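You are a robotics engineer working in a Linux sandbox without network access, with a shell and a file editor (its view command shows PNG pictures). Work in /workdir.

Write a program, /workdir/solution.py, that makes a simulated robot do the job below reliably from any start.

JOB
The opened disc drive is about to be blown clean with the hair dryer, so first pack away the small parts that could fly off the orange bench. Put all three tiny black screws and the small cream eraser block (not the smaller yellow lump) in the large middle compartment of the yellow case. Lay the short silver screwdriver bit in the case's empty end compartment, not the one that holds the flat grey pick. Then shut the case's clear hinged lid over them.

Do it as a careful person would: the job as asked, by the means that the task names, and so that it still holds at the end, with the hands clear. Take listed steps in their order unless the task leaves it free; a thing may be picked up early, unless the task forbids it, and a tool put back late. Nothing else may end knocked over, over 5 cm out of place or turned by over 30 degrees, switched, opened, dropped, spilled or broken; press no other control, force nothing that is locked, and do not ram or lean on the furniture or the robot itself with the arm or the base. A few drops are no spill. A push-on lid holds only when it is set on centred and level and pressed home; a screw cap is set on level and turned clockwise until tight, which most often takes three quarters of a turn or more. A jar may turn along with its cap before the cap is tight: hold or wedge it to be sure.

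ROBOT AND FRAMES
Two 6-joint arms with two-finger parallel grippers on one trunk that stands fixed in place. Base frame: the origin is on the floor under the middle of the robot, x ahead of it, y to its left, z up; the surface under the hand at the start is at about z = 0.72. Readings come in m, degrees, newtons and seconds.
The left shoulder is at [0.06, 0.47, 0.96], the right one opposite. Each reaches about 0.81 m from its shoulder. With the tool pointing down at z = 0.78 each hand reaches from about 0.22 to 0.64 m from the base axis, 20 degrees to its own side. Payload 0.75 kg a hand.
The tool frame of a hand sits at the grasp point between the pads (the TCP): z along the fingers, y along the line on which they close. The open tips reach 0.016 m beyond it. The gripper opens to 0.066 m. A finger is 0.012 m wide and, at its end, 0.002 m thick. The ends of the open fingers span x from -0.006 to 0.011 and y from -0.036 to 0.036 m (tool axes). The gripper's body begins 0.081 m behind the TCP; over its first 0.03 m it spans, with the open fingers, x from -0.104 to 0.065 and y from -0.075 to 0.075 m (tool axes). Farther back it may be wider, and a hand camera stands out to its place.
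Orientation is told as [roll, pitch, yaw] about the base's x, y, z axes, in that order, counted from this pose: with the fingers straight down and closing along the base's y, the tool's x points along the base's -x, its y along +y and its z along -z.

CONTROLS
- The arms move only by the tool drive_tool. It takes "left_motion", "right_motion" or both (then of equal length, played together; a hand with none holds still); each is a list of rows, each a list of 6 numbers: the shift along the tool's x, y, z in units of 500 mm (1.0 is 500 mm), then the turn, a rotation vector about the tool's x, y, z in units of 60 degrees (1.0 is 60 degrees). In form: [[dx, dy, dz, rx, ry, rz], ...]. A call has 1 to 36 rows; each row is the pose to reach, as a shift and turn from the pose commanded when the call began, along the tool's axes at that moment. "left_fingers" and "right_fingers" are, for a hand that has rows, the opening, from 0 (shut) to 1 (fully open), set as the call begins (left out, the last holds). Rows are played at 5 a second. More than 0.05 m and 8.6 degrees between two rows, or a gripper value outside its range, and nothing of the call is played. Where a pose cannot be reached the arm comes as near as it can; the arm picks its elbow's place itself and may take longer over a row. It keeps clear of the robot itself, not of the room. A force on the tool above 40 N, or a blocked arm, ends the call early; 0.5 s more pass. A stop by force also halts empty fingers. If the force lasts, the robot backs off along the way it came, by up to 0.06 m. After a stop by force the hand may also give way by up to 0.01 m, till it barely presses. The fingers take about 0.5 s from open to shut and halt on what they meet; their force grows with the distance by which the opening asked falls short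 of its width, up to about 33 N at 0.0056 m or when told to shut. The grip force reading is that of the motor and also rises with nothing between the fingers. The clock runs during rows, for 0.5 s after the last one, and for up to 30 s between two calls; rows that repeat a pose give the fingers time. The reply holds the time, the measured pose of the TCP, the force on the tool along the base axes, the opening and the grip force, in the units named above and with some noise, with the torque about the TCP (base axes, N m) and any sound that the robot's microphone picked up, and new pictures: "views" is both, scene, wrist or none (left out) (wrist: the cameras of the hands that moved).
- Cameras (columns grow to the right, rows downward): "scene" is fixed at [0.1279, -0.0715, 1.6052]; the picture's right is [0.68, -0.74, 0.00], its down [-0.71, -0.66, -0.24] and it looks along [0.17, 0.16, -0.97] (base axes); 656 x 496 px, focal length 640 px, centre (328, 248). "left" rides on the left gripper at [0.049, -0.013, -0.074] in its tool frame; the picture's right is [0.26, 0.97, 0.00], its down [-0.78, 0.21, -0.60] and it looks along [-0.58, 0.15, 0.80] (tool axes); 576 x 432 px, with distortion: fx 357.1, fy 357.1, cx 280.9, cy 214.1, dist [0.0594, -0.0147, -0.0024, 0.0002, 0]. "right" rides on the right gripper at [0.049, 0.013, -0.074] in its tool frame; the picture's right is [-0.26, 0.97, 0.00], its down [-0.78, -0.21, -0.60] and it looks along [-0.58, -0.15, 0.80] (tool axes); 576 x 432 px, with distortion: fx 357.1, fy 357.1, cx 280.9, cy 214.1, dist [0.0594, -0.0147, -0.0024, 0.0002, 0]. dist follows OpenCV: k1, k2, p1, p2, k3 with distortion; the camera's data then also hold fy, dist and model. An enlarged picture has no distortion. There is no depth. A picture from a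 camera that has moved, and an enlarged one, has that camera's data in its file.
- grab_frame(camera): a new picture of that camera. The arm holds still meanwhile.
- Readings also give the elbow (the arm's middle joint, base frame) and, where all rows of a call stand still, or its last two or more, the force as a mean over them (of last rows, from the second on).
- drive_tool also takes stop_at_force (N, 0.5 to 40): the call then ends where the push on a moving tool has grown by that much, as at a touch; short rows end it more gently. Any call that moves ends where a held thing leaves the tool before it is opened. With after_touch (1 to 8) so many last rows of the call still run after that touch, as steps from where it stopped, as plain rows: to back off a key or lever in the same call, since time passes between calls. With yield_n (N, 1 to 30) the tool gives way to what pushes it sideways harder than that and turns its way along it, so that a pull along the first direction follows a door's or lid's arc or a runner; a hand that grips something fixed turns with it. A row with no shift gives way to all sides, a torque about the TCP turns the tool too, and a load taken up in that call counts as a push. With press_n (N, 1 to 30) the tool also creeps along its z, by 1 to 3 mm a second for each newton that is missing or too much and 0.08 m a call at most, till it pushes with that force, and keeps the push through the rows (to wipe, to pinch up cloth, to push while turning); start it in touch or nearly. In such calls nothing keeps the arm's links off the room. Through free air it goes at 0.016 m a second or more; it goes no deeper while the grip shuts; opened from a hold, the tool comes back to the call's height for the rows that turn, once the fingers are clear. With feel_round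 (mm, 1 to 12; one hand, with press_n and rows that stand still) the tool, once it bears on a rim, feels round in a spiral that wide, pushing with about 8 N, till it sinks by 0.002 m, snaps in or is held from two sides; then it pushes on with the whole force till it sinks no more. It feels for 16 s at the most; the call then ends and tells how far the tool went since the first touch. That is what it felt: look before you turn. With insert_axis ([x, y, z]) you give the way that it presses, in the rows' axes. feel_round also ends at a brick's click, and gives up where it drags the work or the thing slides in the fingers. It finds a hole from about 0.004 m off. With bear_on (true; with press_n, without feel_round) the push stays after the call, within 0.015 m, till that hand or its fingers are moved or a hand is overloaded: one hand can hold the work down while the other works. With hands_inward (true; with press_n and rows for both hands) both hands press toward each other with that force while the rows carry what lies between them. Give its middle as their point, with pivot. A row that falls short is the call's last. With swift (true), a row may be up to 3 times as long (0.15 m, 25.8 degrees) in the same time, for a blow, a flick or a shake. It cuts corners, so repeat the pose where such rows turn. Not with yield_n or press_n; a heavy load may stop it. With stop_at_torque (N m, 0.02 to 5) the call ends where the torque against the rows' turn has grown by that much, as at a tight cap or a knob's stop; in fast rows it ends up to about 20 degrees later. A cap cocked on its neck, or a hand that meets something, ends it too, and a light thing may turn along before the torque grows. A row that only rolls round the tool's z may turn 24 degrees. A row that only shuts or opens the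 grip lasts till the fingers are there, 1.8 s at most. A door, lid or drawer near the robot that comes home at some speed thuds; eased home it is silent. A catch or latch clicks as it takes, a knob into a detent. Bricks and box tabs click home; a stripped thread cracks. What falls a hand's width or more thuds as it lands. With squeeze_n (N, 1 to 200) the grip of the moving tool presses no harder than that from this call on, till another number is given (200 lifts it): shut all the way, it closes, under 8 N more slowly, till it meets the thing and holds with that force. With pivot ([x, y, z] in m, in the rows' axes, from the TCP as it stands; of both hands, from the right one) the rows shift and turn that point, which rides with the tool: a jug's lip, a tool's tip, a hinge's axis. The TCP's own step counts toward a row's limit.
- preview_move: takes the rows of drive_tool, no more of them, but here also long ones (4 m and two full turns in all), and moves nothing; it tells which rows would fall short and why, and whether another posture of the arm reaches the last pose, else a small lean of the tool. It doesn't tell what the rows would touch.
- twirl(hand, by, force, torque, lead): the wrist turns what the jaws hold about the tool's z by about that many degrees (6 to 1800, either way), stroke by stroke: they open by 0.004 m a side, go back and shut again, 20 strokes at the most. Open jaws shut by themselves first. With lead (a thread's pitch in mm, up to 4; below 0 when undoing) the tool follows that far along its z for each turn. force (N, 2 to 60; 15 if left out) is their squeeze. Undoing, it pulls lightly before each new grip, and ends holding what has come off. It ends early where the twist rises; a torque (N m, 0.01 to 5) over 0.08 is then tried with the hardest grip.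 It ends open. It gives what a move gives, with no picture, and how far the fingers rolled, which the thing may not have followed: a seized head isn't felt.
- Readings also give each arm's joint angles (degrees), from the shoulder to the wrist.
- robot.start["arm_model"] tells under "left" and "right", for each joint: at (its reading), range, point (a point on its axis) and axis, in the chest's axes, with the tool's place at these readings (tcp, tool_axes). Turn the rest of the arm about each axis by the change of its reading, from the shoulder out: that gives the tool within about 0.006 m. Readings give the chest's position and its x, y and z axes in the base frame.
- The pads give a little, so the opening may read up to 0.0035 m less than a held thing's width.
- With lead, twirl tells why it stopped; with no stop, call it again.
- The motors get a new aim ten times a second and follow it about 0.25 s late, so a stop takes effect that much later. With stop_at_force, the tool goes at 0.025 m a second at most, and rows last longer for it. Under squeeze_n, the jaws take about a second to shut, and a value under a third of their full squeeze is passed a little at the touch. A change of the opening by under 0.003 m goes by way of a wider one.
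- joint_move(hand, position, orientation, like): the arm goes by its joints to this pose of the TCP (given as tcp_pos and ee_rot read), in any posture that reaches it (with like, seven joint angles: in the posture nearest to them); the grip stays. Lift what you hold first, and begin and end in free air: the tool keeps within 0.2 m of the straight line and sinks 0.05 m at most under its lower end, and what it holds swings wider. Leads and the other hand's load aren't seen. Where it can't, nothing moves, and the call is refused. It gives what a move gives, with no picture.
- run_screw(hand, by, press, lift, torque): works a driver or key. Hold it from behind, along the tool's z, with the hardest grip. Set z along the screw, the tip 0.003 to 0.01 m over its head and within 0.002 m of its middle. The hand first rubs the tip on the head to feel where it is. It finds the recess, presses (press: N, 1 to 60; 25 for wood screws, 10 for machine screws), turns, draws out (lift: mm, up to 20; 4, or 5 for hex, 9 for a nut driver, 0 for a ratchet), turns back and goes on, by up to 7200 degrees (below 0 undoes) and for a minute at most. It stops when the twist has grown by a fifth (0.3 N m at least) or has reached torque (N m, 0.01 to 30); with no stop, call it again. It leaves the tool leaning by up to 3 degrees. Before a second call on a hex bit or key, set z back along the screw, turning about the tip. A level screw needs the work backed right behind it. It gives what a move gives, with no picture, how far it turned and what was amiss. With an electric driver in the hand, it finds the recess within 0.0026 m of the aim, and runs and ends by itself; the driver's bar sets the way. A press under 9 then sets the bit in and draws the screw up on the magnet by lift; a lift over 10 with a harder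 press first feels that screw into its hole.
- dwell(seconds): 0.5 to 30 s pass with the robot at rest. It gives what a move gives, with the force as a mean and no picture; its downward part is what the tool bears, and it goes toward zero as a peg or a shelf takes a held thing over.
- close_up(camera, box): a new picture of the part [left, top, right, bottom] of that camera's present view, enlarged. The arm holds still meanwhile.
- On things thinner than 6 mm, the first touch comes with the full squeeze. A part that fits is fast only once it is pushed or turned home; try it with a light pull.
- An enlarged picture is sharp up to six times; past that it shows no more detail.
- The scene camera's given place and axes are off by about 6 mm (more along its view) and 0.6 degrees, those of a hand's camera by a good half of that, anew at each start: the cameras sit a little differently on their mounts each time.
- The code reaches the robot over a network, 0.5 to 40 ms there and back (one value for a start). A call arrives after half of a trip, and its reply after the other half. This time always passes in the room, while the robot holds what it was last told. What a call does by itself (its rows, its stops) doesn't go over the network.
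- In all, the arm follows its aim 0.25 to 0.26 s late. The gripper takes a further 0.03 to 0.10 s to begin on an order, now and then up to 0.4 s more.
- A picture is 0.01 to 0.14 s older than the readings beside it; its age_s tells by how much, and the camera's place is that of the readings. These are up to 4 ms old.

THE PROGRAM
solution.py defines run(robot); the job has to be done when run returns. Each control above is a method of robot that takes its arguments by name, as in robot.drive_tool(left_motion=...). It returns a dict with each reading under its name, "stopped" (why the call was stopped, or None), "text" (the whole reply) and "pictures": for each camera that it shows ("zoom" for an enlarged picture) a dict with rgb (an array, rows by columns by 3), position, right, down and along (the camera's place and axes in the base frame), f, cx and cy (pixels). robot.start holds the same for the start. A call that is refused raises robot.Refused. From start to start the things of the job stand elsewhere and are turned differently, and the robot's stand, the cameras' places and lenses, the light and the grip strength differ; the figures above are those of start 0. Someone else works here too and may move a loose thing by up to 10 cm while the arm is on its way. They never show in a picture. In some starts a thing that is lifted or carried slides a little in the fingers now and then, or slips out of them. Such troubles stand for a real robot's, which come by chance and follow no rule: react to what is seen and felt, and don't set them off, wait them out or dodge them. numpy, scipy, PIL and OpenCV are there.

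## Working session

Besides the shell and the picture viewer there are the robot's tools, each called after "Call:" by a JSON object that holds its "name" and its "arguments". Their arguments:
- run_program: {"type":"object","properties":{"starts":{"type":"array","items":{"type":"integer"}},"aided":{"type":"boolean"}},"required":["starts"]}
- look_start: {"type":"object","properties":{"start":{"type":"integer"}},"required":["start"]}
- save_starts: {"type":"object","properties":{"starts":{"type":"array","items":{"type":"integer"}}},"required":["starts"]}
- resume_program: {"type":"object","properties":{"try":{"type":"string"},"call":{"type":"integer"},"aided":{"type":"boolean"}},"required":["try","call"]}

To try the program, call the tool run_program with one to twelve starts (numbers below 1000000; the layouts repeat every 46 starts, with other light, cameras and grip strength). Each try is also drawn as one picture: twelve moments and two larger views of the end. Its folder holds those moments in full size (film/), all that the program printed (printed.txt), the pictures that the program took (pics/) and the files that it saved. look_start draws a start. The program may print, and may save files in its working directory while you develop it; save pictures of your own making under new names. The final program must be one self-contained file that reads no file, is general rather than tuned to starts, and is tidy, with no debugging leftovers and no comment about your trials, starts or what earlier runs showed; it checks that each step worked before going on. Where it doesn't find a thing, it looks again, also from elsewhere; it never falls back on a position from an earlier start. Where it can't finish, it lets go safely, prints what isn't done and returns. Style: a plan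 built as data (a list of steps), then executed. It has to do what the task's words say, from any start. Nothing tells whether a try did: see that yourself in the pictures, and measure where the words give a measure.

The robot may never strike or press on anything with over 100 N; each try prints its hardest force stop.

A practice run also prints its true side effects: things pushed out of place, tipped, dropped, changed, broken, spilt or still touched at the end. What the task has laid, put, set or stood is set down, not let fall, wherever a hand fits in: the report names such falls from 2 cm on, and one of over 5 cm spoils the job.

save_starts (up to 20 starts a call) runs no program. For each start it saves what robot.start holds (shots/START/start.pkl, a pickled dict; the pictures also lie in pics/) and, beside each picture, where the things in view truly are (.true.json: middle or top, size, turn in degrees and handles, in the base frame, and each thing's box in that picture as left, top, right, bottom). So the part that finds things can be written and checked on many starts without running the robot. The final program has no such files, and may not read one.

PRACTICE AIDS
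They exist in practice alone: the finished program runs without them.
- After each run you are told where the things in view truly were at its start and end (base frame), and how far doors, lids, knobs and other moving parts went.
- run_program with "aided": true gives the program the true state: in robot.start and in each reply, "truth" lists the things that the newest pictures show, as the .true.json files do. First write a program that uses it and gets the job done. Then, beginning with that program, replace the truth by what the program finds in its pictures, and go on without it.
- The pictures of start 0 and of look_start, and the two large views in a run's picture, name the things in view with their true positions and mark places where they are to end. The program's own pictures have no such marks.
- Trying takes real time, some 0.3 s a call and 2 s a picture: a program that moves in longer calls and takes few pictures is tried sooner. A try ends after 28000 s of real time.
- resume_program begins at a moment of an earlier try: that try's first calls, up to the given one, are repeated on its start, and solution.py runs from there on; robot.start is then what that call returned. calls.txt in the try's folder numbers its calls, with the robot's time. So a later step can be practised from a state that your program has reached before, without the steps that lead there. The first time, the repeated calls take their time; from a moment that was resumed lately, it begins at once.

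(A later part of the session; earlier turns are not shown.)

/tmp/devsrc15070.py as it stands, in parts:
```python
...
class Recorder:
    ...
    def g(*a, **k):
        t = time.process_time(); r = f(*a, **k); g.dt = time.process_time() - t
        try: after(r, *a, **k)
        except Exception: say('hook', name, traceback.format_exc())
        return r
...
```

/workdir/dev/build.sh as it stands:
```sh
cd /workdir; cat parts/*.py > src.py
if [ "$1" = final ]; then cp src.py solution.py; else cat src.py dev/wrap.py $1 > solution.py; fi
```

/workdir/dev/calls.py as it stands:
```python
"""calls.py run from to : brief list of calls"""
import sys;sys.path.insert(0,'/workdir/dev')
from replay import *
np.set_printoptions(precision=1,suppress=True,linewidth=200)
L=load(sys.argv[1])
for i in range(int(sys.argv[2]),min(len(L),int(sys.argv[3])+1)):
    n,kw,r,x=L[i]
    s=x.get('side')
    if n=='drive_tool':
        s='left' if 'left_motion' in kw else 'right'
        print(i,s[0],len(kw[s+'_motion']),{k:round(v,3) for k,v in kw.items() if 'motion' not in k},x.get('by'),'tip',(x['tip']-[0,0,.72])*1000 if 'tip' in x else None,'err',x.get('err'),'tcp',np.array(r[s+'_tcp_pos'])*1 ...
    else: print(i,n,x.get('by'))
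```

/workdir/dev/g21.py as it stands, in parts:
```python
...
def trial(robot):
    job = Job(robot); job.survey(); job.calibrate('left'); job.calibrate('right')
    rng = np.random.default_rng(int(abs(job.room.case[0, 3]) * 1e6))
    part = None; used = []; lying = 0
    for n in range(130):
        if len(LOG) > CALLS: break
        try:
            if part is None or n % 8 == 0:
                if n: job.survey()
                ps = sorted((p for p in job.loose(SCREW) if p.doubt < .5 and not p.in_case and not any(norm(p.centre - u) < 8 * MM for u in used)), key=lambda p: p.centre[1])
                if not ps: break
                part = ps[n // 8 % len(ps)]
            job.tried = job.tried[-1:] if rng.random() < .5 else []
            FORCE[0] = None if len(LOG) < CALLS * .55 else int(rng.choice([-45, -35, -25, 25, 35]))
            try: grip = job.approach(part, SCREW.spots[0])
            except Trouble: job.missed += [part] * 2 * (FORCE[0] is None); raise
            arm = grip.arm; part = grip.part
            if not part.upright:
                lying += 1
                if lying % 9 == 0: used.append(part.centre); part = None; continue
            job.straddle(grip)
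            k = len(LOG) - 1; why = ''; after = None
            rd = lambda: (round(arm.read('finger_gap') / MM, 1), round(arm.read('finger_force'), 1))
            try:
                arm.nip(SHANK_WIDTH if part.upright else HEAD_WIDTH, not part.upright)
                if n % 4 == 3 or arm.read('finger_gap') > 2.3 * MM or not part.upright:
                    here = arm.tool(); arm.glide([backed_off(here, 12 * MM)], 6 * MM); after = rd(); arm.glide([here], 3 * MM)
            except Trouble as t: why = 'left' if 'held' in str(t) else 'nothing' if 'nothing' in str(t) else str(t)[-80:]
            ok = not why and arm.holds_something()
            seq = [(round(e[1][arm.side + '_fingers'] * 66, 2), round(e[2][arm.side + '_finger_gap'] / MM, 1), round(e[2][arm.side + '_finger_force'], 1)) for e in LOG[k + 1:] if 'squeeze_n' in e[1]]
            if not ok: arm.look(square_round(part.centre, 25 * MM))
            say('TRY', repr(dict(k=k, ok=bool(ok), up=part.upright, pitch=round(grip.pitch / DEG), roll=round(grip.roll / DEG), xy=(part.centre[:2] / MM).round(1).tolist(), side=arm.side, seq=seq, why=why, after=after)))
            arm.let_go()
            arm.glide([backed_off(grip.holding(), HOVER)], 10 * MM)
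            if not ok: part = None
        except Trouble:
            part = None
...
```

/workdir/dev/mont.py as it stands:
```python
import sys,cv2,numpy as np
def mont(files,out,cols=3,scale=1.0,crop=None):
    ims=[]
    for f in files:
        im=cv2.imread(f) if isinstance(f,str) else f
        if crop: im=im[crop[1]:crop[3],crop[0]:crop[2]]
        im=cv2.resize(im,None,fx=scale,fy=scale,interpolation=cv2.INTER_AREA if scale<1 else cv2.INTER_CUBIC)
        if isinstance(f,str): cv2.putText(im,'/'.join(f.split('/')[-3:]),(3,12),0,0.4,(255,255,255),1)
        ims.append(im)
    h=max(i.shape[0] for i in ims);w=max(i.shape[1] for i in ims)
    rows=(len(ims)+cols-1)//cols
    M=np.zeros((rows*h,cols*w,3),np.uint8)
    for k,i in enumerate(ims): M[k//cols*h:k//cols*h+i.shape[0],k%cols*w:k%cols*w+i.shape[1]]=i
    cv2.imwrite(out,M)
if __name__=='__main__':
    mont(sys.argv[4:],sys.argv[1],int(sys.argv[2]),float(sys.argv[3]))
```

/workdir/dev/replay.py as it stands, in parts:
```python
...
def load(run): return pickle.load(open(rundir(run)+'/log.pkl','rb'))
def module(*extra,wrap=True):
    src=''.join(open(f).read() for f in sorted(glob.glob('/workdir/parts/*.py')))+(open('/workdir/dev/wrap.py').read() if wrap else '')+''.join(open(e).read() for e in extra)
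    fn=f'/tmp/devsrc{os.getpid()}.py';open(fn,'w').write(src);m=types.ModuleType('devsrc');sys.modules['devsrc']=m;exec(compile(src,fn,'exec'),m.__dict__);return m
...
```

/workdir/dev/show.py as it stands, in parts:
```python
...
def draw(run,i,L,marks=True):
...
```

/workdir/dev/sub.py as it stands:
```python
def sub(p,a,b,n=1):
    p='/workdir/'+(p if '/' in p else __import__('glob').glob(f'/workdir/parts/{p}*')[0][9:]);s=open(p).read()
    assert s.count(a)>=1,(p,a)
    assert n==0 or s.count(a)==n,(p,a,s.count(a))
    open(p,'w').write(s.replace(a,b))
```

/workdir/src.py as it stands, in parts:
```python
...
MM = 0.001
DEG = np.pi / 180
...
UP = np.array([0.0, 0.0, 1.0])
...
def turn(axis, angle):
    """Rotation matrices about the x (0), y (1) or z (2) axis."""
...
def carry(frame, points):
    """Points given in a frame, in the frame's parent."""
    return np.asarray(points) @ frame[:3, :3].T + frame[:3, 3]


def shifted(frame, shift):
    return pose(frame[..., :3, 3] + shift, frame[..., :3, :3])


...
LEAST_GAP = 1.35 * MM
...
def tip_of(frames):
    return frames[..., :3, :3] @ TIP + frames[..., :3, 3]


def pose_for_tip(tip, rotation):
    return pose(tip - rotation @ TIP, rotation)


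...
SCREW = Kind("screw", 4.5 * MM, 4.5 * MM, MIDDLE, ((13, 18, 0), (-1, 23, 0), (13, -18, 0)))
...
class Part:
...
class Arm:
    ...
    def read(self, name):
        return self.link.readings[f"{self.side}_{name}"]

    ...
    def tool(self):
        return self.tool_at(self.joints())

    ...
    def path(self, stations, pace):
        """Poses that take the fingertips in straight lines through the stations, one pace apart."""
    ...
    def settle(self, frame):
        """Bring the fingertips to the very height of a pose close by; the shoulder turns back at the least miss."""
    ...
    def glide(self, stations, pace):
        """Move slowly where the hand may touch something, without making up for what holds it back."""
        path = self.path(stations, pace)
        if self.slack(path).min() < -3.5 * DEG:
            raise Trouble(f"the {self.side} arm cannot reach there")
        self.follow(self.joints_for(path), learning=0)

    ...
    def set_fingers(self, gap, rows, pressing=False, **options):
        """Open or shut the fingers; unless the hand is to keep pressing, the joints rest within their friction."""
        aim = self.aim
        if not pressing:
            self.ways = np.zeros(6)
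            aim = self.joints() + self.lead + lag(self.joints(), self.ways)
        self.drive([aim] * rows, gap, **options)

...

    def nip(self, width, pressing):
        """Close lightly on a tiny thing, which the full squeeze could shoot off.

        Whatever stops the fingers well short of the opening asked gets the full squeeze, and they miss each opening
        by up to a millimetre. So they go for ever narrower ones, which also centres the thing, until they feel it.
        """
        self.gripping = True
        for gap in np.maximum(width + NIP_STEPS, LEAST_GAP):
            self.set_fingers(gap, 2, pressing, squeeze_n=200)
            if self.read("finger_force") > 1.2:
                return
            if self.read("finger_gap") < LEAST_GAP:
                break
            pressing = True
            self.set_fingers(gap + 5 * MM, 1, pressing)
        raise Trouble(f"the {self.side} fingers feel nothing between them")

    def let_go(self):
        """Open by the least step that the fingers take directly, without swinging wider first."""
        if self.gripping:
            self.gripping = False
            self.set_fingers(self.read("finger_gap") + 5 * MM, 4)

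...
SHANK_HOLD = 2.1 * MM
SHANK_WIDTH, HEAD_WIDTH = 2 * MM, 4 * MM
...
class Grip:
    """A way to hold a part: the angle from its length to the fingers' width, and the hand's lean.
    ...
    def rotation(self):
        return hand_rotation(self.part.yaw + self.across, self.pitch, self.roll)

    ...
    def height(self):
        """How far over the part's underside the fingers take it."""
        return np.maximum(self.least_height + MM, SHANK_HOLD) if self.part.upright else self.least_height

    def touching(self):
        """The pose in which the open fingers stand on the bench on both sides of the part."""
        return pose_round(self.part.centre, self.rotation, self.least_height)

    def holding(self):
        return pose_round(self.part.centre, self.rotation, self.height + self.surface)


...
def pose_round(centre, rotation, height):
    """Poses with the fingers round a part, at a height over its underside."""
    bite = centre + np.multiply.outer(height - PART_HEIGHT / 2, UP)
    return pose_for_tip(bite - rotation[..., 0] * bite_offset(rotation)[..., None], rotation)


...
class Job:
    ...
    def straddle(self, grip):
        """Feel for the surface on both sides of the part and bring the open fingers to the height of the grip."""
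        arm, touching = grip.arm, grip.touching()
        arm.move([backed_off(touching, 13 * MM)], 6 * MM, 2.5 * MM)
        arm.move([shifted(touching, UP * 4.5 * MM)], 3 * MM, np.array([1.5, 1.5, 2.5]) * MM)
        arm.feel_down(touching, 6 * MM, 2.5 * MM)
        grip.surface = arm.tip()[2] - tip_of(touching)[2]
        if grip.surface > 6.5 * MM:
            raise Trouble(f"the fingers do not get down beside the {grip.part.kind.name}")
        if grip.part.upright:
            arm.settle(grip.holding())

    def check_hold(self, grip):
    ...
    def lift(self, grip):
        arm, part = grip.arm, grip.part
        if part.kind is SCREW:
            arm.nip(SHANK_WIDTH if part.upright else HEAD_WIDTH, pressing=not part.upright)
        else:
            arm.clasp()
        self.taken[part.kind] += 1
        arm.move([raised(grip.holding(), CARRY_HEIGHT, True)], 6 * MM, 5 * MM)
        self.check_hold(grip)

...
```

```bash
cd /workdir && python - <<'E'
import sys; sys.path.insert(0,'dev')
from show import *
ims=[]
for run,ks in (('139',[166,206]),('140',[112,138,1205,1239]),('146',[301,335]),('129',[451,500])):
    r='/workdir/runs/056_start'+run; L=load(r); ims+=[draw(r,k,L) for k in ks]
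mont(ims,'/workdir/view/a.png',4,.6)
E
python dev/calls.py 056_start139 181 206 | cut -c1-190 | awk '{print $1,$(NF-9),$(NF-8),$(NF-7),$(NF-6),$(NF-5),$(NF-1),$NF}' | tr '\n' ';'
```

```text
181 739. ] F [ 5.2 4.6 0.1;182 -159.9 739. ] F [-3.3 9.2 0.2;183 739.2] F [ 7.7 4.7 3.0 0.0;184 431.2 -159.9 739.2] F [-1.3 8.3 0.0;185 431. -160. 739.3] F [-1.3 2.3 0.1;186 430.9 -160. 739.3] F [-0.2 8.3 0.1;187 431. -159.9 739.3] F [-0.2 3.0 0.1;188 -161.2 739.1] F [ 1.1 7.6 0.0;189 -159.9 739.4] F [ 5.2 3.6 0.0;190 431.1 -160. 739.5] F [-1.1 6.9 0.0;191 431.2 -160.2 739.7] F [-1.4 1.7 0.0;192 431.4 -161.3 739.2] F [-0.8 7.3 0.1;193 -160.1 739.9] F [ 3.9 2.6 0.0;194 740. ] F [-0.9 0.1 7.6 0.1;195 431.5 -159.8 740.2] F [-1.5 2.0 0.1;196 431.6 -159.7 740.3] F [-1. 7.9 0.0;197 431.6 -159.5 740.5] F [-0.6 2.0 0.1;198 740.3] F [ 4.1 -0.3 7.9 0.0;199 431.7 -160.3 740.4] F [-1.5 1.7 0.0;200 431.7 -160.2 740.5] F [-0.7 7.3 0.1;201 431.7 -160.1 740.6] F [-0.4 2.3 0.1;202 -160. 740.7] F [ 0.4 6.6 0.0;203 431.5 -159.7 740.6] F [-1.9 2.0 0.1;204 -159.3 740.8] F [ 2.5 6.3 0.0;205 -159.5 740.7] F [ 5.1 1.0 0.0;awk: cmd. line:1: (FILENAME=- FNR=26) fatal: attempt to access field -6
```

View /workdir/view/a.png

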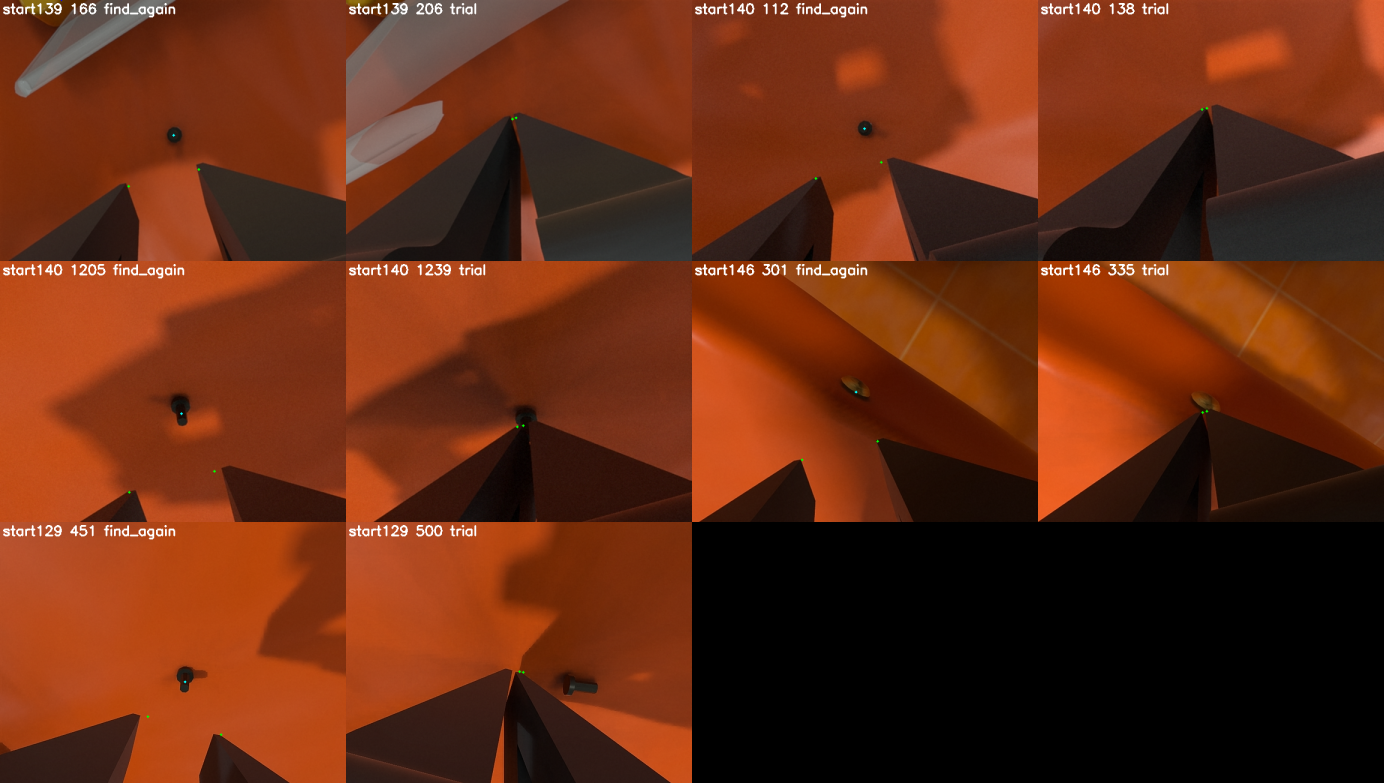

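```bash
cd /workdir && cat parts/30_parts.py
```

```text
# ---------------------------------------------------------------- the small parts

PART_HEIGHT = 7 * MM
EMPTY_END, MIDDLE = 0, 1
# The head and the shank of a screw: radius, start and end.
SCREW_SECTIONS = np.array([[2.25, 0, 1.2], [1.15, 1.2, 6.4]]) * MM


@dataclass(frozen=True)
class Kind:
    """A kind of part, with its compartment and a spot for each piece (x and y in mm, turn in degrees)."""
    name: str
    length: float
    width: float
    compartment: int
    spots: tuple


SCREW = Kind("screw", 4.5 * MM, 4.5 * MM, MIDDLE, ((13, 18, 0), (-1, 23, 0), (13, -18, 0)))
ERASER = Kind("eraser", 26 * MM, 12 * MM, MIDDLE, ((-12, -19, 0),))
BIT = Kind("bit", 40 * MM, 7 * MM, EMPTY_END, ((-45.7, -1, 90),))


@dataclass(eq=False)
class Part:
    kind: Kind
    centre: np.ndarray
    yaw: float
    in_case: bool
    doubt: float
    upright: bool
    packed: bool = False

    def matches(self, other, leeway=4 * MM):
        return self.kind is other.kind and norm(self.centre - other.centre) < self.kind.length / 2 + leeway


class Patch:
    """The orange bench or the case's yellow floor, drawn from above out of one or more views."""

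    def __init__(self, views, frame, half_x, half_y, step, in_case=False):
        self.step, self.in_case = step, in_case
        self.grid = carry(frame, plane_grid(half_x, half_y, step, PART_HEIGHT / 2 + FLOOR * in_case))
        rgb, self.clear = views[0].sample(self.grid)
        for view in views[1:]:
            more, clear = view.sample(self.grid)
            rgb[clear] = more[clear]
            self.clear |= clear
        self.red, green, blue = channels(rgb, 0.35 * MM / step)
        weak = blue if in_case else green
        self.tint = (self.red - weak) / (self.red + weak + 50)
        # The bare bench looks paler where it gleams.
        self.bare = (self.tint > np.interp(self.red, (170, 230), (0.18, 0.1))) & (blue < 1.12 * green + 3)
        self.yellow = is_yellow(self.red, green, blue)
        # A very slanting view draws the outlines of the parts out.
        sight = views[0].camera[:3, 3] - frame[:3, 3]
        self.smear = PART_HEIGHT * max(norm(sight[:2]) / sight[2] - 0.8, 0)

    def morph(self, image, operation, size):
        cells = round(size / self.step) | 1
        return cv2.morphologyEx(image.astype(np.float32), operation, np.ones((cells, cells), np.uint8))

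    def surface_tint(self, size):
        return 0.6 if self.in_case else self.morph(self.tint, cv2.MORPH_CLOSE, size)

    def bare_share(self, cells, distance):
        """How much of a ring round a blob is bare bench."""
        reach = round(distance / self.step)
        window = tuple(slice(max(index.min() - reach, 0), index.max() + reach + 1) for index in cells)
        hull = cv2.convexHull(np.c_[cells[1] - window[1].start, cells[0] - window[0].start].astype(np.int32))
        away = ndimage.distance_transform_edt(cv2.fillConvexPoly(np.ones_like(self.red[window], np.uint8), hull, 0))
        ring = (np.rint(away) == reach) & self.clear[window]
        return self.bare[window][ring].sum() / max(ring.sum(), 1)

    def blobs(self, mask):
        """Cells and bounding rectangles of the small blobs of a mask that are wholly in view and lie apart."""
        labels, _ = ndimage.label(mask | ~self.clear, np.ones((3, 3)))
        for cells in ndimage.value_indices(labels, ignore_value=0).values():
            if (5 * MM ** 2 < len(cells[0]) * self.step ** 2 < 700 * MM ** 2 and self.clear[cells].all()
                    and (self.in_case or self.bare_share(cells, 3 * MM) > 0.75)):
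                xy, length, width, yaw = bounding_rectangle(self.grid[cells])
                yield cells, xy, length + self.step, width + self.step, yaw

    def part(self, kind, cells, xy, yaw, doubt):
        clutter = 1 if self.in_case else 1 - self.bare_share(cells, 12 * MM)
        return Part(kind, np.r_[xy, self.grid[0, 0, 2]], yaw, self.in_case, doubt + clutter, kind is SCREW)

    def screws(self):
        shade = self.red / np.maximum(self.morph(self.red, cv2.MORPH_CLOSE, 10 * MM), 1)
        dark, darkest = (0.52, 0.3) if self.in_case else (0.72, 0.38)
        tinted = 0.63 if self.in_case else np.maximum(1.25 - shade, 0.63)
        black = (shade < dark) & (self.tint < tinted * self.surface_tint(10 * MM))
        for cells, xy, length, width, yaw in self.blobs(black):
            if length < 14 * MM + self.smear and 1.8 * MM < width < 8 * MM and shade[cells].min() < darkest:
                yield self.part(SCREW, cells, xy, yaw, shade[cells].min())

    def pale_parts(self):
        surface = self.surface_tint(25 * MM)
        broad = self.morph(~self.bare, cv2.MORPH_OPEN, 24 * MM) > 0
        for share in (0.5, 0.3, 0.15) if self.in_case else (0.5,):
            for cells, xy, length, width, yaw in self.blobs((self.tint < np.maximum(share * surface, 0.08)) & ~broad):
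                fill = np.sum(~self.yellow[cells] | self.in_case) * self.step ** 2 / (length * width)
                if 22 * MM < length < 35 * MM + self.smear and 10 * MM < width < 22 * MM + self.smear and fill > 0.7:
                    yield self.part(ERASER, cells, xy, yaw, abs(length / ERASER.length - 1))
                if 25 * MM < length < 47 * MM + self.smear and 2.5 * MM < width < 10 * MM + self.smear and fill > 0.35:
                    yield self.part(BIT, cells, xy, yaw, abs(length / BIT.length - 1))

    def parts(self):
        found = [*self.screws(), *self.pale_parts()]
        return [part for k, part in enumerate(found) if not any(part.matches(other, 2 * MM) for other in found[:k])]


def parts_beside(patch, view, case, lid_angle):
    """The parts on the bench; an edge of the clear lid looks like the bit and is left out."""
    edges = view.ground(view.project(carry(lid_frame(case, lid_angle), LID_EDGES)), patch.grid[0, 0, 2])
    return [part for part in patch.parts()
            if part.doubt < 0.75 and block_distance(carry(invert(case), part.centre), CASE_CORNERS[[0, -1]]) > 0
            and not (part.kind is BIT and np.sum(norm(edges - part.centre) < 6 * MM))]


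def parts_inside(view, case):
    """The parts that lie in their compartments, and screws that lie in another one."""
    parts = Patch([view], case, 57 * MM, 34 * MM, 0.25 * MM, in_case=True).parts()
    for part in parts:
        part.packed = np.searchsorted(DIVIDERS, carry(invert(case), part.centre)[0]) == part.kind.compartment
    return [part for part in parts if part.packed or part.kind is SCREW]


def screw_shape(upright, yaw):
    """Points round the head and round the shank of a screw that stands on its head or lies on its side."""
    ring = turn(2, np.arange(0, 360, 30) * DEG)[:, 0]
    shape = np.array([np.vstack([ring * radius + UP * z for z in ends]) for radius, *ends in SCREW_SECTIONS])
    if not upright:
        shape = (shape - UP * 1.5 * MM) @ (turn(2, yaw) @ turn(1, 100 * DEG)).T
    return shape - UP * (shape[..., 2].min() + PART_HEIGHT / 2)


def fit_screw(view, screw):
    """The screw in the posture and at the place in which its outline suits a close view best, and how well.

    One that lies with its shank toward the camera looks as if it stood, so its known posture is favoured.
    """
    patch = Patch([view], on_bench(screw.centre), 14 * MM, 14 * MM, 0.125 * MM, screw.in_case)
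    grey, dark = (values / np.percentile(values, 70) for values in (patch.tint, patch.red))
    black = np.clip(np.maximum(1.6 - 2 * grey, 2.4 - 6 * dark), 0, 1) * patch.clear
    neighbours = ndimage.binary_propagation(np.zeros_like(black), mask=black > 0.6, border_value=1)
    black[ndimage.binary_dilation(neighbours, iterations=4)] = 0
    half, fits = round(10 * MM / patch.step), []
    for upright, yaw in [(True, screw.yaw)] + [(False, yaw) for yaw in np.arange(0, 360, 10) * DEG]:
        outline = np.zeros((2 * half + 1, 2 * half + 1), np.float32)
        for points in view.ground(view.project(screw.centre + screw_shape(upright, yaw)), screw.centre[2]):
            cells = np.rint((points - screw.centre)[:, :2] / patch.step + half).astype(np.int32)
            cv2.fillConvexPoly(outline, cv2.convexHull(cells), 1)
        scores = cv2.matchTemplate(black.astype(np.float32), outline, cv2.TM_CCOEFF_NORMED)
        _, score, _, (column, row) = cv2.minMaxLoc(scores)
        fits.append((replace(screw, centre=patch.grid[row + half, column + half], yaw=yaw, upright=upright), score))
    return max(fits, key=lambda fit: fit[1] + (0.02 if screw.upright else -0.1) * fit[0].upright)
```

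```bash
cd /workdir && python - <<'E'
import sys; sys.path.insert(0,'dev')
from sub import sub
sub('50','''    def nip(self, width, pressing):''','''    def nip(self, frame, width):''')
sub('50','''            self.set_fingers(gap, 2, pressing, squeeze_n=200)
            if self.read("finger_force") > 1.2:
                return
            if self.read("finger_gap") < LEAST_GAP:
                break
            pressing = True
            self.set_fingers(gap + 5 * MM, 1, pressing)
''','''            self.settle(frame)
            self.set_fingers(gap, 2, squeeze_n=200)
            if self.read("finger_force") > 1.05:
                return
            if self.read("finger_gap") < LEAST_GAP:
                break
            self.set_fingers(gap + 6 * MM, 1)
''')
sub('70','''        if grip.part.upright:
            arm.settle(grip.holding())
''','')
sub('70','''"""Feel for the surface on both sides of the part and bring the open fingers to the height of the grip."""''','''"""Feel with the open fingers for the surface on both sides of the part."""''')
sub('70','arm.nip(SHANK_WIDTH if part.upright else HEAD_WIDTH, pressing=not part.upright)','arm.nip(grip.holding(), SHANK_WIDTH if part.upright else HEAD_WIDTH)')
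sub('60','''        """How far over the part's underside the fingers take it."""
        return np.maximum(self.least_height + MM, SHANK_HOLD) if self.part.upright else self.least_height
''','''        """How far over the part's underside the fingers take it; they cannot feel a screw while they rub the bench."""
        if self.part.kind is not SCREW:
            return self.least_height
        return np.maximum(self.least_height + MM, SHANK_HOLD * self.part.upright)

    @property
    def centre(self):
        """Where the fingers aim; a lying screw is so low that it has to be nearer to their lower corner."""
        edge = self.rotation[..., 0]
        lying = self.part.kind is SCREW and not self.part.upright
        return self.part.centre + lying * edge * [1, 1, 0] * np.clip(7 * edge[..., 2:], -2.8, 2.8) * MM
''')
sub('60','pose_round(self.part.centre,','pose_round(self.centre,',2)
sub('30','(shape - UP * 1.5 * MM)','(shape - UP * MM)')
sub('dev/g21.py','arm.nip(SHANK_WIDTH if part.upright else HEAD_WIDTH, not part.upright)','arm.nip(grip.holding(), SHANK_WIDTH if part.upright else HEAD_WIDTH)')
sub('dev/g21.py','''            arm.let_go()
''','''            if ok and part.upright and n % 8 == 5 and toppled < 2 and n > 8 * (1 + 2 * toppled):
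                toppled += 1; arm.glide([shifted(arm.tool(), UP * 3 * MM)], 3 * MM)
                f = arm.tool(); arm.glide([pose_for_tip(tip_of(f) + UP * 4 * MM, f[:3, :3] @ turn(1, (45 if grip.pitch > 0 else -40) * DEG))], 3 * MM); ok = False
            arm.let_go()
''')
sub('dev/g21.py','lying = 0\n','lying = toppled = 0\n')
sub('dev/g21.py','''                if lying % 9 == 0: used.append(part.centre); part = None; continue
''','')
sub('dev/g21.py','''        except Trouble:
            part = None''','''        except Trouble:
            part = None
            for a in job.arms.values():
                with suppress(Trouble): a.let_go()''')
E
bash dev/build.sh dev/g21.py; python - <<'E'
import sys; sys.path.insert(0,'/workdir/dev')
from replay import *
m=module()
for pitch in (-30,0,30):
    p=m.Part(m.SCREW,np.array([.4,0,.7235]),0,False,0,False); g=m.Grip(None,p,0,pitch*m.DEG,0)
    print(pitch,(m.carry(g.holding(),np.array([[-2.5,0,16],[8.5,0,16]])*1e-3)-[.4,0,.72])*1000)
E
```

```text
-30 [[ 9.35  0.    6.5 ]
 [-0.17  0.    1.  ]]
0 [[ 5.5  0.   1. ]
 [-5.5  0.   1. ]]
30 [[ 0.17  0.    1.  ]
 [-9.35  0.    6.5 ]]
```

Call:
{"name": "run_program", "arguments": {"starts": [117,131,139,143,149], "aided": true}}

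```text
start 117: the program ran to its end; ended at 2018 s after 1752 calls; force stops 1, the hardest at 41 N; side effects: dryer cord is still touched; picture: runs/057_start117/film.png
truly, at the start (base frame, m): laptop screw middle [0.314, 0.16, 0.723], turned 147.0 degrees; screw case middle well top [0.457, 0.002, 0.723], turned -45.0 degrees; eraser middle [0.367, 0.139, 0.723], turned 32.0 degrees; driver bit middle [0.367, -0.08, 0.723], turned -175.0 degrees; screw case near well top [0.428, -0.027, 0.723], turned -45.0 degrees; clear case lid middle [0.499, -0.033, 0.774], turned to 110.0 degrees (shut 0.0, open 180.0); screw case middle [0.46, 0.007, 0.729], turned -45.0 degrees; prying pick middle [0.48, 0.048, 0.724], turned -45.0 degrees; hair dryer cord middle [0.669, -0.042, 0.726]; red meter plug middle [0.307, 0.401, 0.758], turned -57.0 degrees; near memory clip middle [0.604, 0.198, 0.748], turned to 0.0 degrees (shut 0.0, open 4.0); test lead middle [0.27, 0.377, 0.73]; laser sled middle [0.565, 0.333, 0.76], slid to 0.0 (shut 0.0, open 0.016); zero knob middle [0.351, 0.433, 0.755], turned to -0.0 degrees (shut -90.0, open 90.0); network plug middle [0.245, 0.395, 0.724], turned -92.0 degrees; memory module middle [0.623, 0.227, 0.746], turned -40.0 degrees
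truly, at the end (base frame, m): laptop screw middle [0.322, 0.149, 0.724], turned 21.0 degrees; screw case middle well top [0.457, 0.002, 0.723], turned -45.0 degrees; eraser middle [0.332, 0.189, 0.723], turned 29.0 degrees; driver bit middle [0.367, -0.08, 0.723], turned -175.0 degrees; screw case near well top [0.428, -0.027, 0.723], turned -45.0 degrees; clear case lid middle [0.499, -0.033, 0.774], turned to 110.0 degrees (shut 0.0, open 180.0); prying pick middle [0.48, 0.048, 0.724], turned -45.0 degrees; screw case middle [0.46, 0.007, 0.729], turned -45.0 degrees; test lead middle [0.27, 0.377, 0.73]; red meter plug middle [0.307, 0.401, 0.758], turned -57.0 degrees; network plug middle [0.245, 0.395, 0.724], turned -92.0 degrees; zero knob middle [0.351, 0.433, 0.755], turned to -0.0 degrees (shut -90.0, open 90.0); near memory clip middle [0.604, 0.198, 0.748], turned to 0.0 degrees (shut 0.0, open 4.0); range dial middle [0.307, 0.452, 0.756], turned to -0.0 degrees (shut 0.0, open 330.0); laser sled middle [0.565, 0.333, 0.76], slid to 0.0 (shut 0.0, open 0.016); black laptop lid middle [0.611, 0.23, 0.723], turned to -0.0 degrees (shut 0.0, open 125.0)
truly, parts that move: clear case lid turns from 0 (shut) to 180 (open) degrees: 110 at the start, 110 to 110 on the way, 110 at the end; near memory clip turns from 0 (shut) to 4 (open) degrees: 0 at the start, 0 to 0 on the way, 0 at the end; laser sled slides from 0 (shut) to 16 (open) mm: 0 at the start, 0 to 0 on the way, 0 at the end; zero knob turns from -90 (shut) to 90 (open) degrees: -0 at the start, -0 to -0 on the way, -0 at the end; range dial turns from 0 (shut) to 330 (open) degrees: -0 at the start, -0 to -0 on the way, -0 at the end; black laptop lid turns from 0 (shut) to 125 (open) degrees: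 -0 at the start, -0 to -0 on the way, -0 at the end; far memory clip turns from 0 (shut) to 4 (open) degrees: 0 at the start, 0 to 0 on the way, 0 at the end

start 131: the program ran to its end; ended at 1974 s after 1823 calls; force stops 1, the hardest at 68 N; side effects: none; picture: runs/057_start131/film.png
truly, at the start (base frame, m): laptop screw middle [0.399, 0.147, 0.723], turned 73.0 degrees; screw case middle well top [0.493, -0.033, 0.723], turned -45.0 degrees; eraser middle [0.332, 0.103, 0.723], turned -135.0 degrees; driver bit middle [0.338, -0.061, 0.723], turned -95.0 degrees; screw case near well top [0.463, -0.062, 0.723], turned -45.0 degrees; clear case lid middle [0.535, -0.068, 0.774], turned to 110.0 degrees (shut 0.0, open 180.0); screw case middle [0.495, -0.028, 0.729], turned -45.0 degrees; red meter plug middle [0.343, 0.366, 0.758], turned -57.0 degrees; prying pick middle [0.515, 0.013, 0.724], turned -45.0 degrees; test lead middle [0.305, 0.341, 0.73]; zero knob middle [0.386, 0.398, 0.755], turned to -0.0 degrees (shut -90.0, open 90.0); laser sled middle [0.6, 0.298, 0.76], slid to 0.0 (shut 0.0, open 0.016); near memory clip middle [0.64, 0.162, 0.748], turned to 0.0 degrees (shut 0.0, open 4.0); range dial middle [0.343, 0.417, 0.756], turned to -0.0 degrees (shut 0.0, open 330.0); drive spindle middle [0.638, 0.289, 0.76], turned to -0.0 degrees (shut 0.0, open 360.0); disc tray middle [0.628, 0.304, 0.756], slid to 0.0 (shut 0.0, open 0.095)
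truly, at the end (base frame, m): laptop screw middle [0.403, 0.15, 0.723], turned 15.0 degrees; screw case middle well top [0.493, -0.033, 0.723], turned -45.0 degrees; laptop screw middle [0.697, -0.171, 0.723], turned -151.0 degrees; eraser middle [0.332, 0.103, 0.723], turned -135.0 degrees; driver bit middle [0.338, -0.061, 0.723], turned -95.0 degrees; screw case near well top [0.463, -0.062, 0.723], turned -45.0 degrees; clear case lid middle [0.535, -0.068, 0.774], turned to 110.0 degrees (shut 0.0, open 180.0); hair dryer cord middle [0.704, -0.077, 0.726]; flat screwdriver middle [0.803, 0.067, 0.729], turned 57.0 degrees; range dial middle [0.343, 0.417, 0.756], turned to -0.0 degrees (shut 0.0, open 330.0); red meter plug middle [0.343, 0.366, 0.758], turned -57.0 degrees; mains tester middle [0.766, 0.044, 0.727], turned 50.0 degrees; screw case middle [0.495, -0.028, 0.729], turned -45.0 degrees; test lead middle [0.349, 0.439, 0.748]; zero knob middle [0.386, 0.398, 0.755], turned to -0.0 degrees (shut -90.0, open 90.0); prying pick middle [0.515, 0.013, 0.724], turned -45.0 degrees
truly, parts that move: clear case lid turns from 0 (shut) to 180 (open) degrees: 110 at the start, 110 to 110 on the way, 110 at the end; zero knob turns from -90 (shut) to 90 (open) degrees: -0 at the start, -0 to -0 on the way, -0 at the end; laser sled slides from 0 (shut) to 16 (open) mm: 0 at the start, 0 to 0 on the way, 0 at the end; near memory clip turns from 0 (shut) to 4 (open) degrees: 0 at the start, 0 to 0 on the way, 0 at the end; range dial turns from 0 (shut) to 330 (open) degrees: -0 at the start, -0 to -0 on the way, -0 at the end; drive spindle turns from 0 (shut) to 360 (open) degrees: -0 at the start, -0 to -0 on the way, -0 at the end; disc tray slides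 from 0 (shut) to 95 (open) mm: 0 at the start, 0 to 0 on the way, 0 at the end; black laptop lid turns from 0 (shut) to 125 (open) degrees: -0 at the start, -0 to -0 on the way, -0 at the end

start 139: the program ran to its end; ended at 1998 s after 1732 calls; force stops 0; side effects: none; picture: runs/057_start139/film.png
truly, at the start (base frame, m): screw case middle well top [0.475, -0.072, 0.723], turned -90.0 degrees; laptop screw middle [0.474, -0.009, 0.723], turned 175.0 degrees; eraser middle [0.549, 0.126, 0.723], turned -89.0 degrees; driver bit middle [0.369, -0.043, 0.723], turned -61.0 degrees; screw case near well top [0.433, -0.072, 0.723], turned -90.0 degrees; clear case lid middle [0.48, -0.126, 0.774], turned to 110.0 degrees (shut 0.0, open 180.0); screw case middle [0.48, -0.07, 0.729], turned -90.0 degrees; prying pick middle [0.524, -0.055, 0.724], turned -90.0 degrees; test lead middle [0.607, 0.325, 0.73]; red meter plug middle [0.651, 0.316, 0.758], turned -102.0 degrees; network plug middle [0.603, 0.356, 0.724], turned -137.0 degrees; near memory clip middle [0.717, -0.038, 0.748], turned to 0.0 degrees (shut 0.0, open 4.0); zero knob middle [0.704, 0.308, 0.755], turned to -0.0 degrees (shut -90.0, open 90.0); hair dryer cord middle [0.593, -0.253, 0.726]; range dial middle [0.687, 0.352, 0.756], turned to -0.0 degrees (shut 0.0, open 330.0); memory module middle [0.751, -0.03, 0.746], turned -85.0 degrees
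truly, at the end (base frame, m): screw case middle well top [0.475, -0.072, 0.723], turned -90.0 degrees; laptop screw middle [0.463, 0.016, 0.722], turned -21.0 degrees; laptop screw middle [0.42, -0.154, 0.723], turned -119.0 degrees; eraser middle [0.549, 0.126, 0.723], turned -89.0 degrees; driver bit middle [0.369, -0.043, 0.723], turned -61.0 degrees; screw case near well top [0.433, -0.072, 0.723], turned -90.0 degrees; clear case lid middle [0.48, -0.126, 0.774], turned to 110.0 degrees (shut 0.0, open 180.0); screw case middle [0.48, -0.07, 0.729], turned -90.0 degrees; prying pick middle [0.524, -0.055, 0.724], turned -90.0 degrees; hair dryer cord middle [0.593, -0.253, 0.726]; mains tester middle [0.723, -0.211, 0.727], turned 5.0 degrees; flat screwdriver middle [0.765, -0.221, 0.729], turned 12.0 degrees; near memory clip middle [0.717, -0.038, 0.748], turned to 0.0 degrees (shut 0.0, open 4.0); opened laptop middle [0.746, -0.019, 0.74], turned -85.0 degrees; black laptop lid middle [0.745, -0.019, 0.723], turned to -0.0 degrees (shut 0.0, open 125.0); memory module middle [0.751, -0.03, 0.746], turned -85.0 degrees
truly, parts that move: clear case lid turns from 0 (shut) to 180 (open) degrees: 110 at the start, 110 to 110 on the way, 110 at the end; near memory clip turns from 0 (shut) to 4 (open) degrees: 0 at the start, 0 to 0 on the way, 0 at the end; zero knob turns from -90 (shut) to 90 (open) degrees: -0 at the start, -0 to -0 on the way, -0 at the end; range dial turns from 0 (shut) to 330 (open) degrees: -0 at the start, -0 to -0 on the way, -0 at the end; black laptop lid turns from 0 (shut) to 125 (open) degrees: -0 at the start, -0 to -0 on the way, -0 at the end; laser sled slides from 0 (shut) to 16 (open) mm: 0 at the start, 0 to 0 on the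 way, 0 at the end; far memory clip turns from 0 (shut) to 4 (open) degrees: 0 at the start, 0 to 0 on the way, 0 at the end; drive spindle turns from 0 (shut) to 360 (open) degrees: -0 at the start, -0 to -0 on the way, -0 at the end

start 143: the program ran to its end; ended at 1884 s after 1711 calls; force stops 0; side effects: none; picture: runs/057_start143/film.png
truly, at the start (base frame, m): laptop screw middle [0.453, 0.063, 0.723], turned 111.0 degrees; screw case middle well top [0.492, -0.033, 0.723], turned -45.0 degrees; laptop screw middle [0.399, 0.065, 0.723], turned 38.0 degrees; eraser middle [0.447, 0.091, 0.723], turned -136.0 degrees; driver bit middle [0.339, -0.122, 0.723], turned -91.0 degrees; screw case near well top [0.463, -0.062, 0.723], turned -45.0 degrees; clear case lid middle [0.535, -0.068, 0.774], turned to 110.0 degrees (shut 0.0, open 180.0); prying pick middle [0.515, 0.013, 0.724], turned -45.0 degrees; screw case middle [0.495, -0.028, 0.729], turned -45.0 degrees; red meter plug middle [0.343, 0.366, 0.758], turned -57.0 degrees; test lead middle [0.306, 0.341, 0.73]; near memory clip middle [0.64, 0.162, 0.748], turned to 0.0 degrees (shut 0.0, open 4.0); laser sled middle [0.601, 0.297, 0.76], slid to 0.0 (shut 0.0, open 0.016); zero knob middle [0.386, 0.398, 0.755], turned to -0.0 degrees (shut -90.0, open 90.0); memory module middle [0.659, 0.192, 0.746], turned -40.0 degrees; opened laptop middle [0.647, 0.196, 0.74], turned -40.0 degrees
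truly, at the end (base frame, m): laptop screw middle [0.455, 0.078, 0.723], turned 137.0 degrees; screw case middle well top [0.492, -0.033, 0.723], turned -45.0 degrees; laptop screw middle [0.397, 0.066, 0.723], turned 91.0 degrees; eraser middle [0.445, 0.093, 0.723], turned -133.0 degrees; driver bit middle [0.339, -0.122, 0.723], turned -91.0 degrees; screw case near well top [0.463, -0.062, 0.723], turned -45.0 degrees; clear case lid middle [0.535, -0.068, 0.774], turned to 110.0 degrees (shut 0.0, open 180.0); screw case middle [0.495, -0.028, 0.729], turned -45.0 degrees; prying pick middle [0.515, 0.013, 0.724], turned -45.0 degrees; range dial middle [0.343, 0.417, 0.756], turned to -0.0 degrees (shut 0.0, open 330.0); red meter plug middle [0.343, 0.366, 0.758], turned -57.0 degrees; test lead middle [0.349, 0.439, 0.748]; zero knob middle [0.386, 0.398, 0.755], turned to -0.0 degrees (shut -90.0, open 90.0); network plug middle [0.28, 0.36, 0.724], turned -92.0 degrees; test lead middle [0.306, 0.341, 0.73]; multimeter middle [0.375, 0.435, 0.737], turned -57.0 degrees
truly, parts that move: clear case lid turns from 0 (shut) to 180 (open) degrees: 110 at the start, 110 to 110 on the way, 110 at the end; near memory clip turns from 0 (shut) to 4 (open) degrees: 0 at the start, 0 to 0 on the way, 0 at the end; laser sled slides from 0 (shut) to 16 (open) mm: 0 at the start, 0 to 0 on the way, 0 at the end; zero knob turns from -90 (shut) to 90 (open) degrees: -0 at the start, -0 to -0 on the way, -0 at the end; range dial turns from 0 (shut) to 330 (open) degrees: -0 at the start, -0 to -0 on the way, -0 at the end; black laptop lid turns from 0 (shut) to 125 (open) degrees: -0 at the start, -0 to -0 on the way, -0 at the end; far memory clip turns from 0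 (shut) to 4 (open) degrees: 0 at the start, 0 to 0 on the way, 0 at the end; drive spindle turns from 0 (shut) to 360 (open) degrees: -0 at the start, -0 to -0 on the way, -0 at the end

start 149: the program ran to its end; ended at 1942 s after 1733 calls; force stops 0; side effects: none; picture: runs/057_start149/film.png
truly, at the start (base frame, m): screw case middle well top [0.475, -0.072, 0.723], turned -90.0 degrees; eraser middle [0.43, 0.124, 0.723], turned 30.0 degrees; driver bit middle [0.45, 0.079, 0.723], turned 126.0 degrees; screw case near well top [0.433, -0.072, 0.723], turned -90.0 degrees; clear case lid middle [0.48, -0.126, 0.774], turned to 110.0 degrees (shut 0.0, open 180.0); screw case middle [0.48, -0.07, 0.729], turned -90.0 degrees; prying pick middle [0.524, -0.055, 0.724], turned -90.0 degrees; hair dryer cord middle [0.593, -0.253, 0.726]; mains tester middle [0.722, -0.211, 0.727], turned 5.0 degrees; test lead middle [0.607, 0.325, 0.73]; flat screwdriver middle [0.765, -0.221, 0.729], turned 11.0 degrees; red meter plug middle [0.651, 0.316, 0.758], turned -102.0 degrees; network plug middle [0.603, 0.356, 0.724], turned -137.0 degrees
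truly, at the end (base frame, m): screw case middle well top [0.475, -0.072, 0.723], turned -90.0 degrees; laptop screw middle [0.543, -0.265, 0.723], turned -105.0 degrees; eraser middle [0.43, 0.124, 0.723], turned 30.0 degrees; driver bit middle [0.45, 0.079, 0.723], turned 126.0 degrees; screw case near well top [0.433, -0.072, 0.723], turned -90.0 degrees; clear case lid middle [0.48, -0.126, 0.774], turned to 110.0 degrees (shut 0.0, open 180.0); hair dryer cord middle [0.593, -0.253, 0.726]; flat screwdriver middle [0.765, -0.221, 0.729], turned 11.0 degrees; mains tester middle [0.722, -0.211, 0.727], turned 5.0 degrees; screw case middle [0.48, -0.07, 0.729], turned -90.0 degrees; silver laptop lid middle [0.727, -0.461, 0.738], turned to -0.0 degrees (shut 0.0, open 130.0); silver laptop middle [0.727, -0.459, 0.727], turned -89.0 degrees; prying pick middle [0.524, -0.055, 0.724], turned -90.0 degrees; near memory clip middle [0.717, -0.038, 0.748], turned to 0.0 degrees (shut 0.0, open 4.0); opened laptop middle [0.746, -0.019, 0.74], turned -85.0 degrees; memory module middle [0.751, -0.03, 0.746], turned -85.0 degrees
truly, parts that move: clear case lid turns from 0 (shut) to 180 (open) degrees: 110 at the start, 110 to 110 on the way, 110 at the end; near memory clip turns from 0 (shut) to 4 (open) degrees: 0 at the start, 0 to 0 on the way, 0 at the end; black laptop lid turns from 0 (shut) to 125 (open) degrees: -0 at the start, -0 to -0 on the way, -0 at the end; laser sled slides from 0 (shut) to 16 (open) mm: 0 at the start, 0 to 0 on the way, 0 at the end; far memory clip turns from 0 (shut) to 4 (open) degrees: 0 at the start, 0 to 0 on the way, 0 at the end; drive spindle turns from 0 (shut) to 360 (open) degrees: -0 at the start, -0 to -0 on the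 way, -0 at the end; disc tray slides from 0 (shut) to 95 (open) mm: 0 at the start, 0 to 0 on the way, 0 at the end; zero knob turns from -90 (shut) to 90 (open) degrees: -0 at the start, -0 to -0 on the way, -0 at the end
```

```bash
cd /workdir && python dev/t_g21.py 057 | cut -c1-200; grep -h thud runs/057_*/dev.txt | head; grep TROUBLE runs/057_*/dev.txt | cut -c15-120 | grep -v "not where"; grep -B6 -A3 "passed its limit" runs/057_start131/dev.txt | cut -c1-160 | head -20; grep survey runs/057_start131/dev.txt | cut -c1-150
```

```text
up flat 50 fail 2 tries [ 6.   8.   9.5 11.  13.  16. ] gap [ 0 46  0  1  1  0] force [10 14 20  2  1  1] after [1 0 0 0 4 6]
up pitched 72 fail 2 tries [ 5.   8.   9.5 11.  15.  17. ] gap [ 0 68  0  0  2  0] force [19 25 21  4  1  0] after [ 1  0  0  3 10  6]
lying flat 1 fail 1 tries [0. 0. 0. 0. 0. 0.] gap [0 0 0 0 0 0] force [0 0 0 0 0 0] after [0 0 0 0 0 0]
lying pitched 1 fail 1 tries [0. 0. 0. 0. 0. 0.] gap [0 0 0 0 0 0] force [0 0 0 0 0 0] after [0 0 0 1 0 0]
139 950 ly -25 0 6 [(5.2, 5.0, 0.0), (4.96, 5.0, 0.0), (4.72, 4.3, 1.7)]  (4.0, 0.9) moved 168
139 1615 up -45 0 14 [(1.88, 2.0, 0.0), (1.83, 2.3, 0.0), (1.79, 1.0, 0.2)] nothing None moved 5
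143 46 up -5 0 6 [(3.2, 2.2, 0.4), (2.96, 3.2, 0.1), (2.72, 3.7, 0.1)] left None moved 1
143 829 up 0 0 16 [(1.79, 2.2, 1.0), (1.75, 2.7, 0.1), (1.71, 0.1, 28.4)]  None moved 1
149 739 ly 0 0 31 [(2.43, 2.5, 0.0), (2.3, 2.2, 0.1), (2.17, 1.3, 0.0)] nothing None moved 11
149 1498 up -45 0 16 [(1.79, 2.1, 0.1), (1.75, 2.2, 0.0), (1.71, 1.3, 0.0)] nothing None moved 3
117/dev.txt:1751 TROUBLE the left arm stopped: stopped in row 8 (left hand): the force on the tool passed 
131/dev.txt:751 TROUBLE no arm can take the screw where it lies
131/dev.txt:763 TROUBLE no arm can take the screw where it lies
131/dev.txt:1055 TROUBLE the right arm stopped: stopped in row 13 (right hand): the force on the tool pass
131/dev.txt:1614 TROUBLE no arm can take the screw where it lies
131/dev.txt:1626 TROUBLE no arm can take the screw where it lies
131/dev.txt:1638 TROUBLE no arm can take the screw where it lies
131/dev.txt:1650 TROUBLE no arm can take the screw where it lies
131/dev.txt:1662 TROUBLE no arm can take the screw where it lies
131/dev.txt:1674 TROUBLE no arm can take the screw where it lies
131/dev.txt:1686 TROUBLE no arm can take the screw where it lies
131/dev.txt:1698 TROUBLE no arm can take the screw where it lies
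139/dev.txt:1661 TROUBLE the right fingers feel nothing between them
143/dev.txt:77 TROUBLE the left arm stopped: stopped in row 2 (left hand): the held thing left the tool; t
143/dev.txt:1192 TROUBLE the right arm cannot reach there
149/dev.txt:964 TROUBLE the right fingers feel nothing between them
149/dev.txt:993 TROUBLE the views of the screw do not agree
149/dev.txt:1567 TROUBLE the right fingers feel nothing between them
994 TRY {'k': 931, 'ok': True, 'up': True, 'pitch': -5, 'roll': 0, 'xy': [325.8, 16.7], 'side': 'right', 'seq': [(5.5, 5.5, 0.1), (4.73, 4.9, 0.0), (3.97, 3.8, 
996 grip screw [325.78  16.71] right [135.  25.   0.] t 1.0
1000   seen screw [-0.27 -0.77] 0.0 up 0.96
1004   touch [0.01 0.92 0.92]
1053 TRY {'k': 1004, 'ok': True, 'up': True, 'pitch': 25, 'roll': 0, 'xy': [325.5, 15.9], 'side': 'right', 'seq': [(5.5, 5.9, 0.0), (4.73, 5.6, 0.0), (3.97, 3.2
1054   glide [-73.21 144.57   7.62] err [-2.2   0.15 -3.17]
1055    !! stopped in row 13 (right hand): the force on the tool passed its limit at 68 N (the readings are from after the stop); the commanded pose is now the 
1055 TROUBLE the right arm stopped: stopped in row 13 (right hand): the force on the tool passed its limit at 68 N (the readings are from after the stop); the c
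1070 survey [478.91 -32.6 ] 45.1 lid 111 s(678,-176|0.21) s(706,-8|0.33) s(680,2|0.56) s(342,23|0.19) s(382,142|0.19) s(719,316|0.47) b(320,-64|0.02) e(314,98|0
1070 grip screw [342.5  23. ] right [300. -35.   0.] t 0.7
1074   seen screw [0.52 1.02] 0.0 up 0.85
14 survey [478.89 -32.61] 45.1 lid 111 s(668,-189|0.16) s(706,-8|0.32) s(680,2|0.55) s(326,13|0.21) s(382,142|0.19) s(719,316|0.46) b(320,-64|0.02) e(
751 survey [478.9  -32.61] 45.1 lid 111 s(678,-176|0.21) s(706,-8|0.32) s(681,1|0.56) s(326,13|0.22) s(382,142|0.19) s(719,316|0.46) b(320,-64|0.02) e
763 survey [478.9  -32.59] 45.1 lid 111 s(678,-176|0.21) s(706,-8|0.32) s(681,1|0.56) s(326,13|0.21) s(382,142|0.19) s(718,316|0.46) b(320,-64|0.02) e
775 survey [478.89 -32.6 ] 45.0 lid 111 s(678,-176|0.21) s(706,-8|0.32) s(681,1|0.56) s(326,13|0.21) s(382,142|0.18) s(719,316|0.45) b(320,-64|0.02) e
1070 survey [478.91 -32.6 ] 45.1 lid 111 s(678,-176|0.21) s(706,-8|0.33) s(680,2|0.56) s(342,23|0.19) s(382,142|0.19) s(719,316|0.47) b(320,-64|0.02) 
1175 survey [478.91 -32.61] 45.1 lid 111 s(678,-176|0.21) s(706,-8|0.31) s(681,1|0.56) s(344,25|0.20) s(382,142|0.19) s(719,316|0.47) b(320,-64|0.02) 
1614 survey [478.9 -32.6] 45.0 lid 111 s(678,-176|0.21) s(706,-8|0.32) s(680,2|0.57) s(344,25|0.20) s(386,145|0.17) s(719,316|0.46) b(320,-64|0.02) e(
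1626 survey [478.91 -32.61] 45.0 lid 111 s(678,-176|0.21) s(706,-8|0.32) s(681,1|0.56) s(344,25|0.20) s(386,145|0.18) s(718,316|0.47) b(320,-64|0.02) 
1638 survey [478.9 -32.6] 45.0 lid 111 s(678,-176|0.21) s(706,-8|0.32) s(681,1|0.56) s(344,25|0.19) s(386,145|0.18) s(718,316|0.47) b(320,-64|0.02) e(
1650 survey [478.9 -32.6] 45.0 lid 111 s(678,-176|0.21) s(706,-8|0.32) s(681,1|0.56) s(344,25|0.19) s(386,145|0.17) s(719,316|0.45) b(320,-64|0.02) e(
1662 survey [478.91 -32.59] 45.1 lid 111 s(678,-176|0.21) s(706,-8|0.32) s(681,1|0.56) s(344,25|0.19) s(386,145|0.18) s(719,316|0.45) b(320,-64|0.02) 
1674 survey [478.9 -32.6] 45.0 lid 111 s(678,-176|0.21) s(706,-8|0.32) s(680,1|0.55) s(344,25|0.19) s(386,145|0.18) s(718,316|0.47) b(320,-64|0.02) e(
1686 survey [478.9  -32.62] 45.1 lid 111 s(678,-176|0.21) s(706,-8|0.32) s(681,1|0.57) s(344,25|0.20) s(386,145|0.18) s(719,316|0.47) b(320,-64|0.02) 
1698 survey [478.9 -32.6] 45.0 lid 111 s(678,-176|0.21) s(706,-8|0.32) s(681,1|0.56) s(344,25|0.20) s(386,145|0.18) s(719,316|0.47) b(320,-64|0.02) e(
1710 survey [478.88 -32.61] 45.0 lid 111 s(678,-176|0.21) s(706,-8|0.32) s(344,25|0.19) s(386,145|0.19) s(719,316|0.46) b(320,-64|0.02) e(314,98|0.04)
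```

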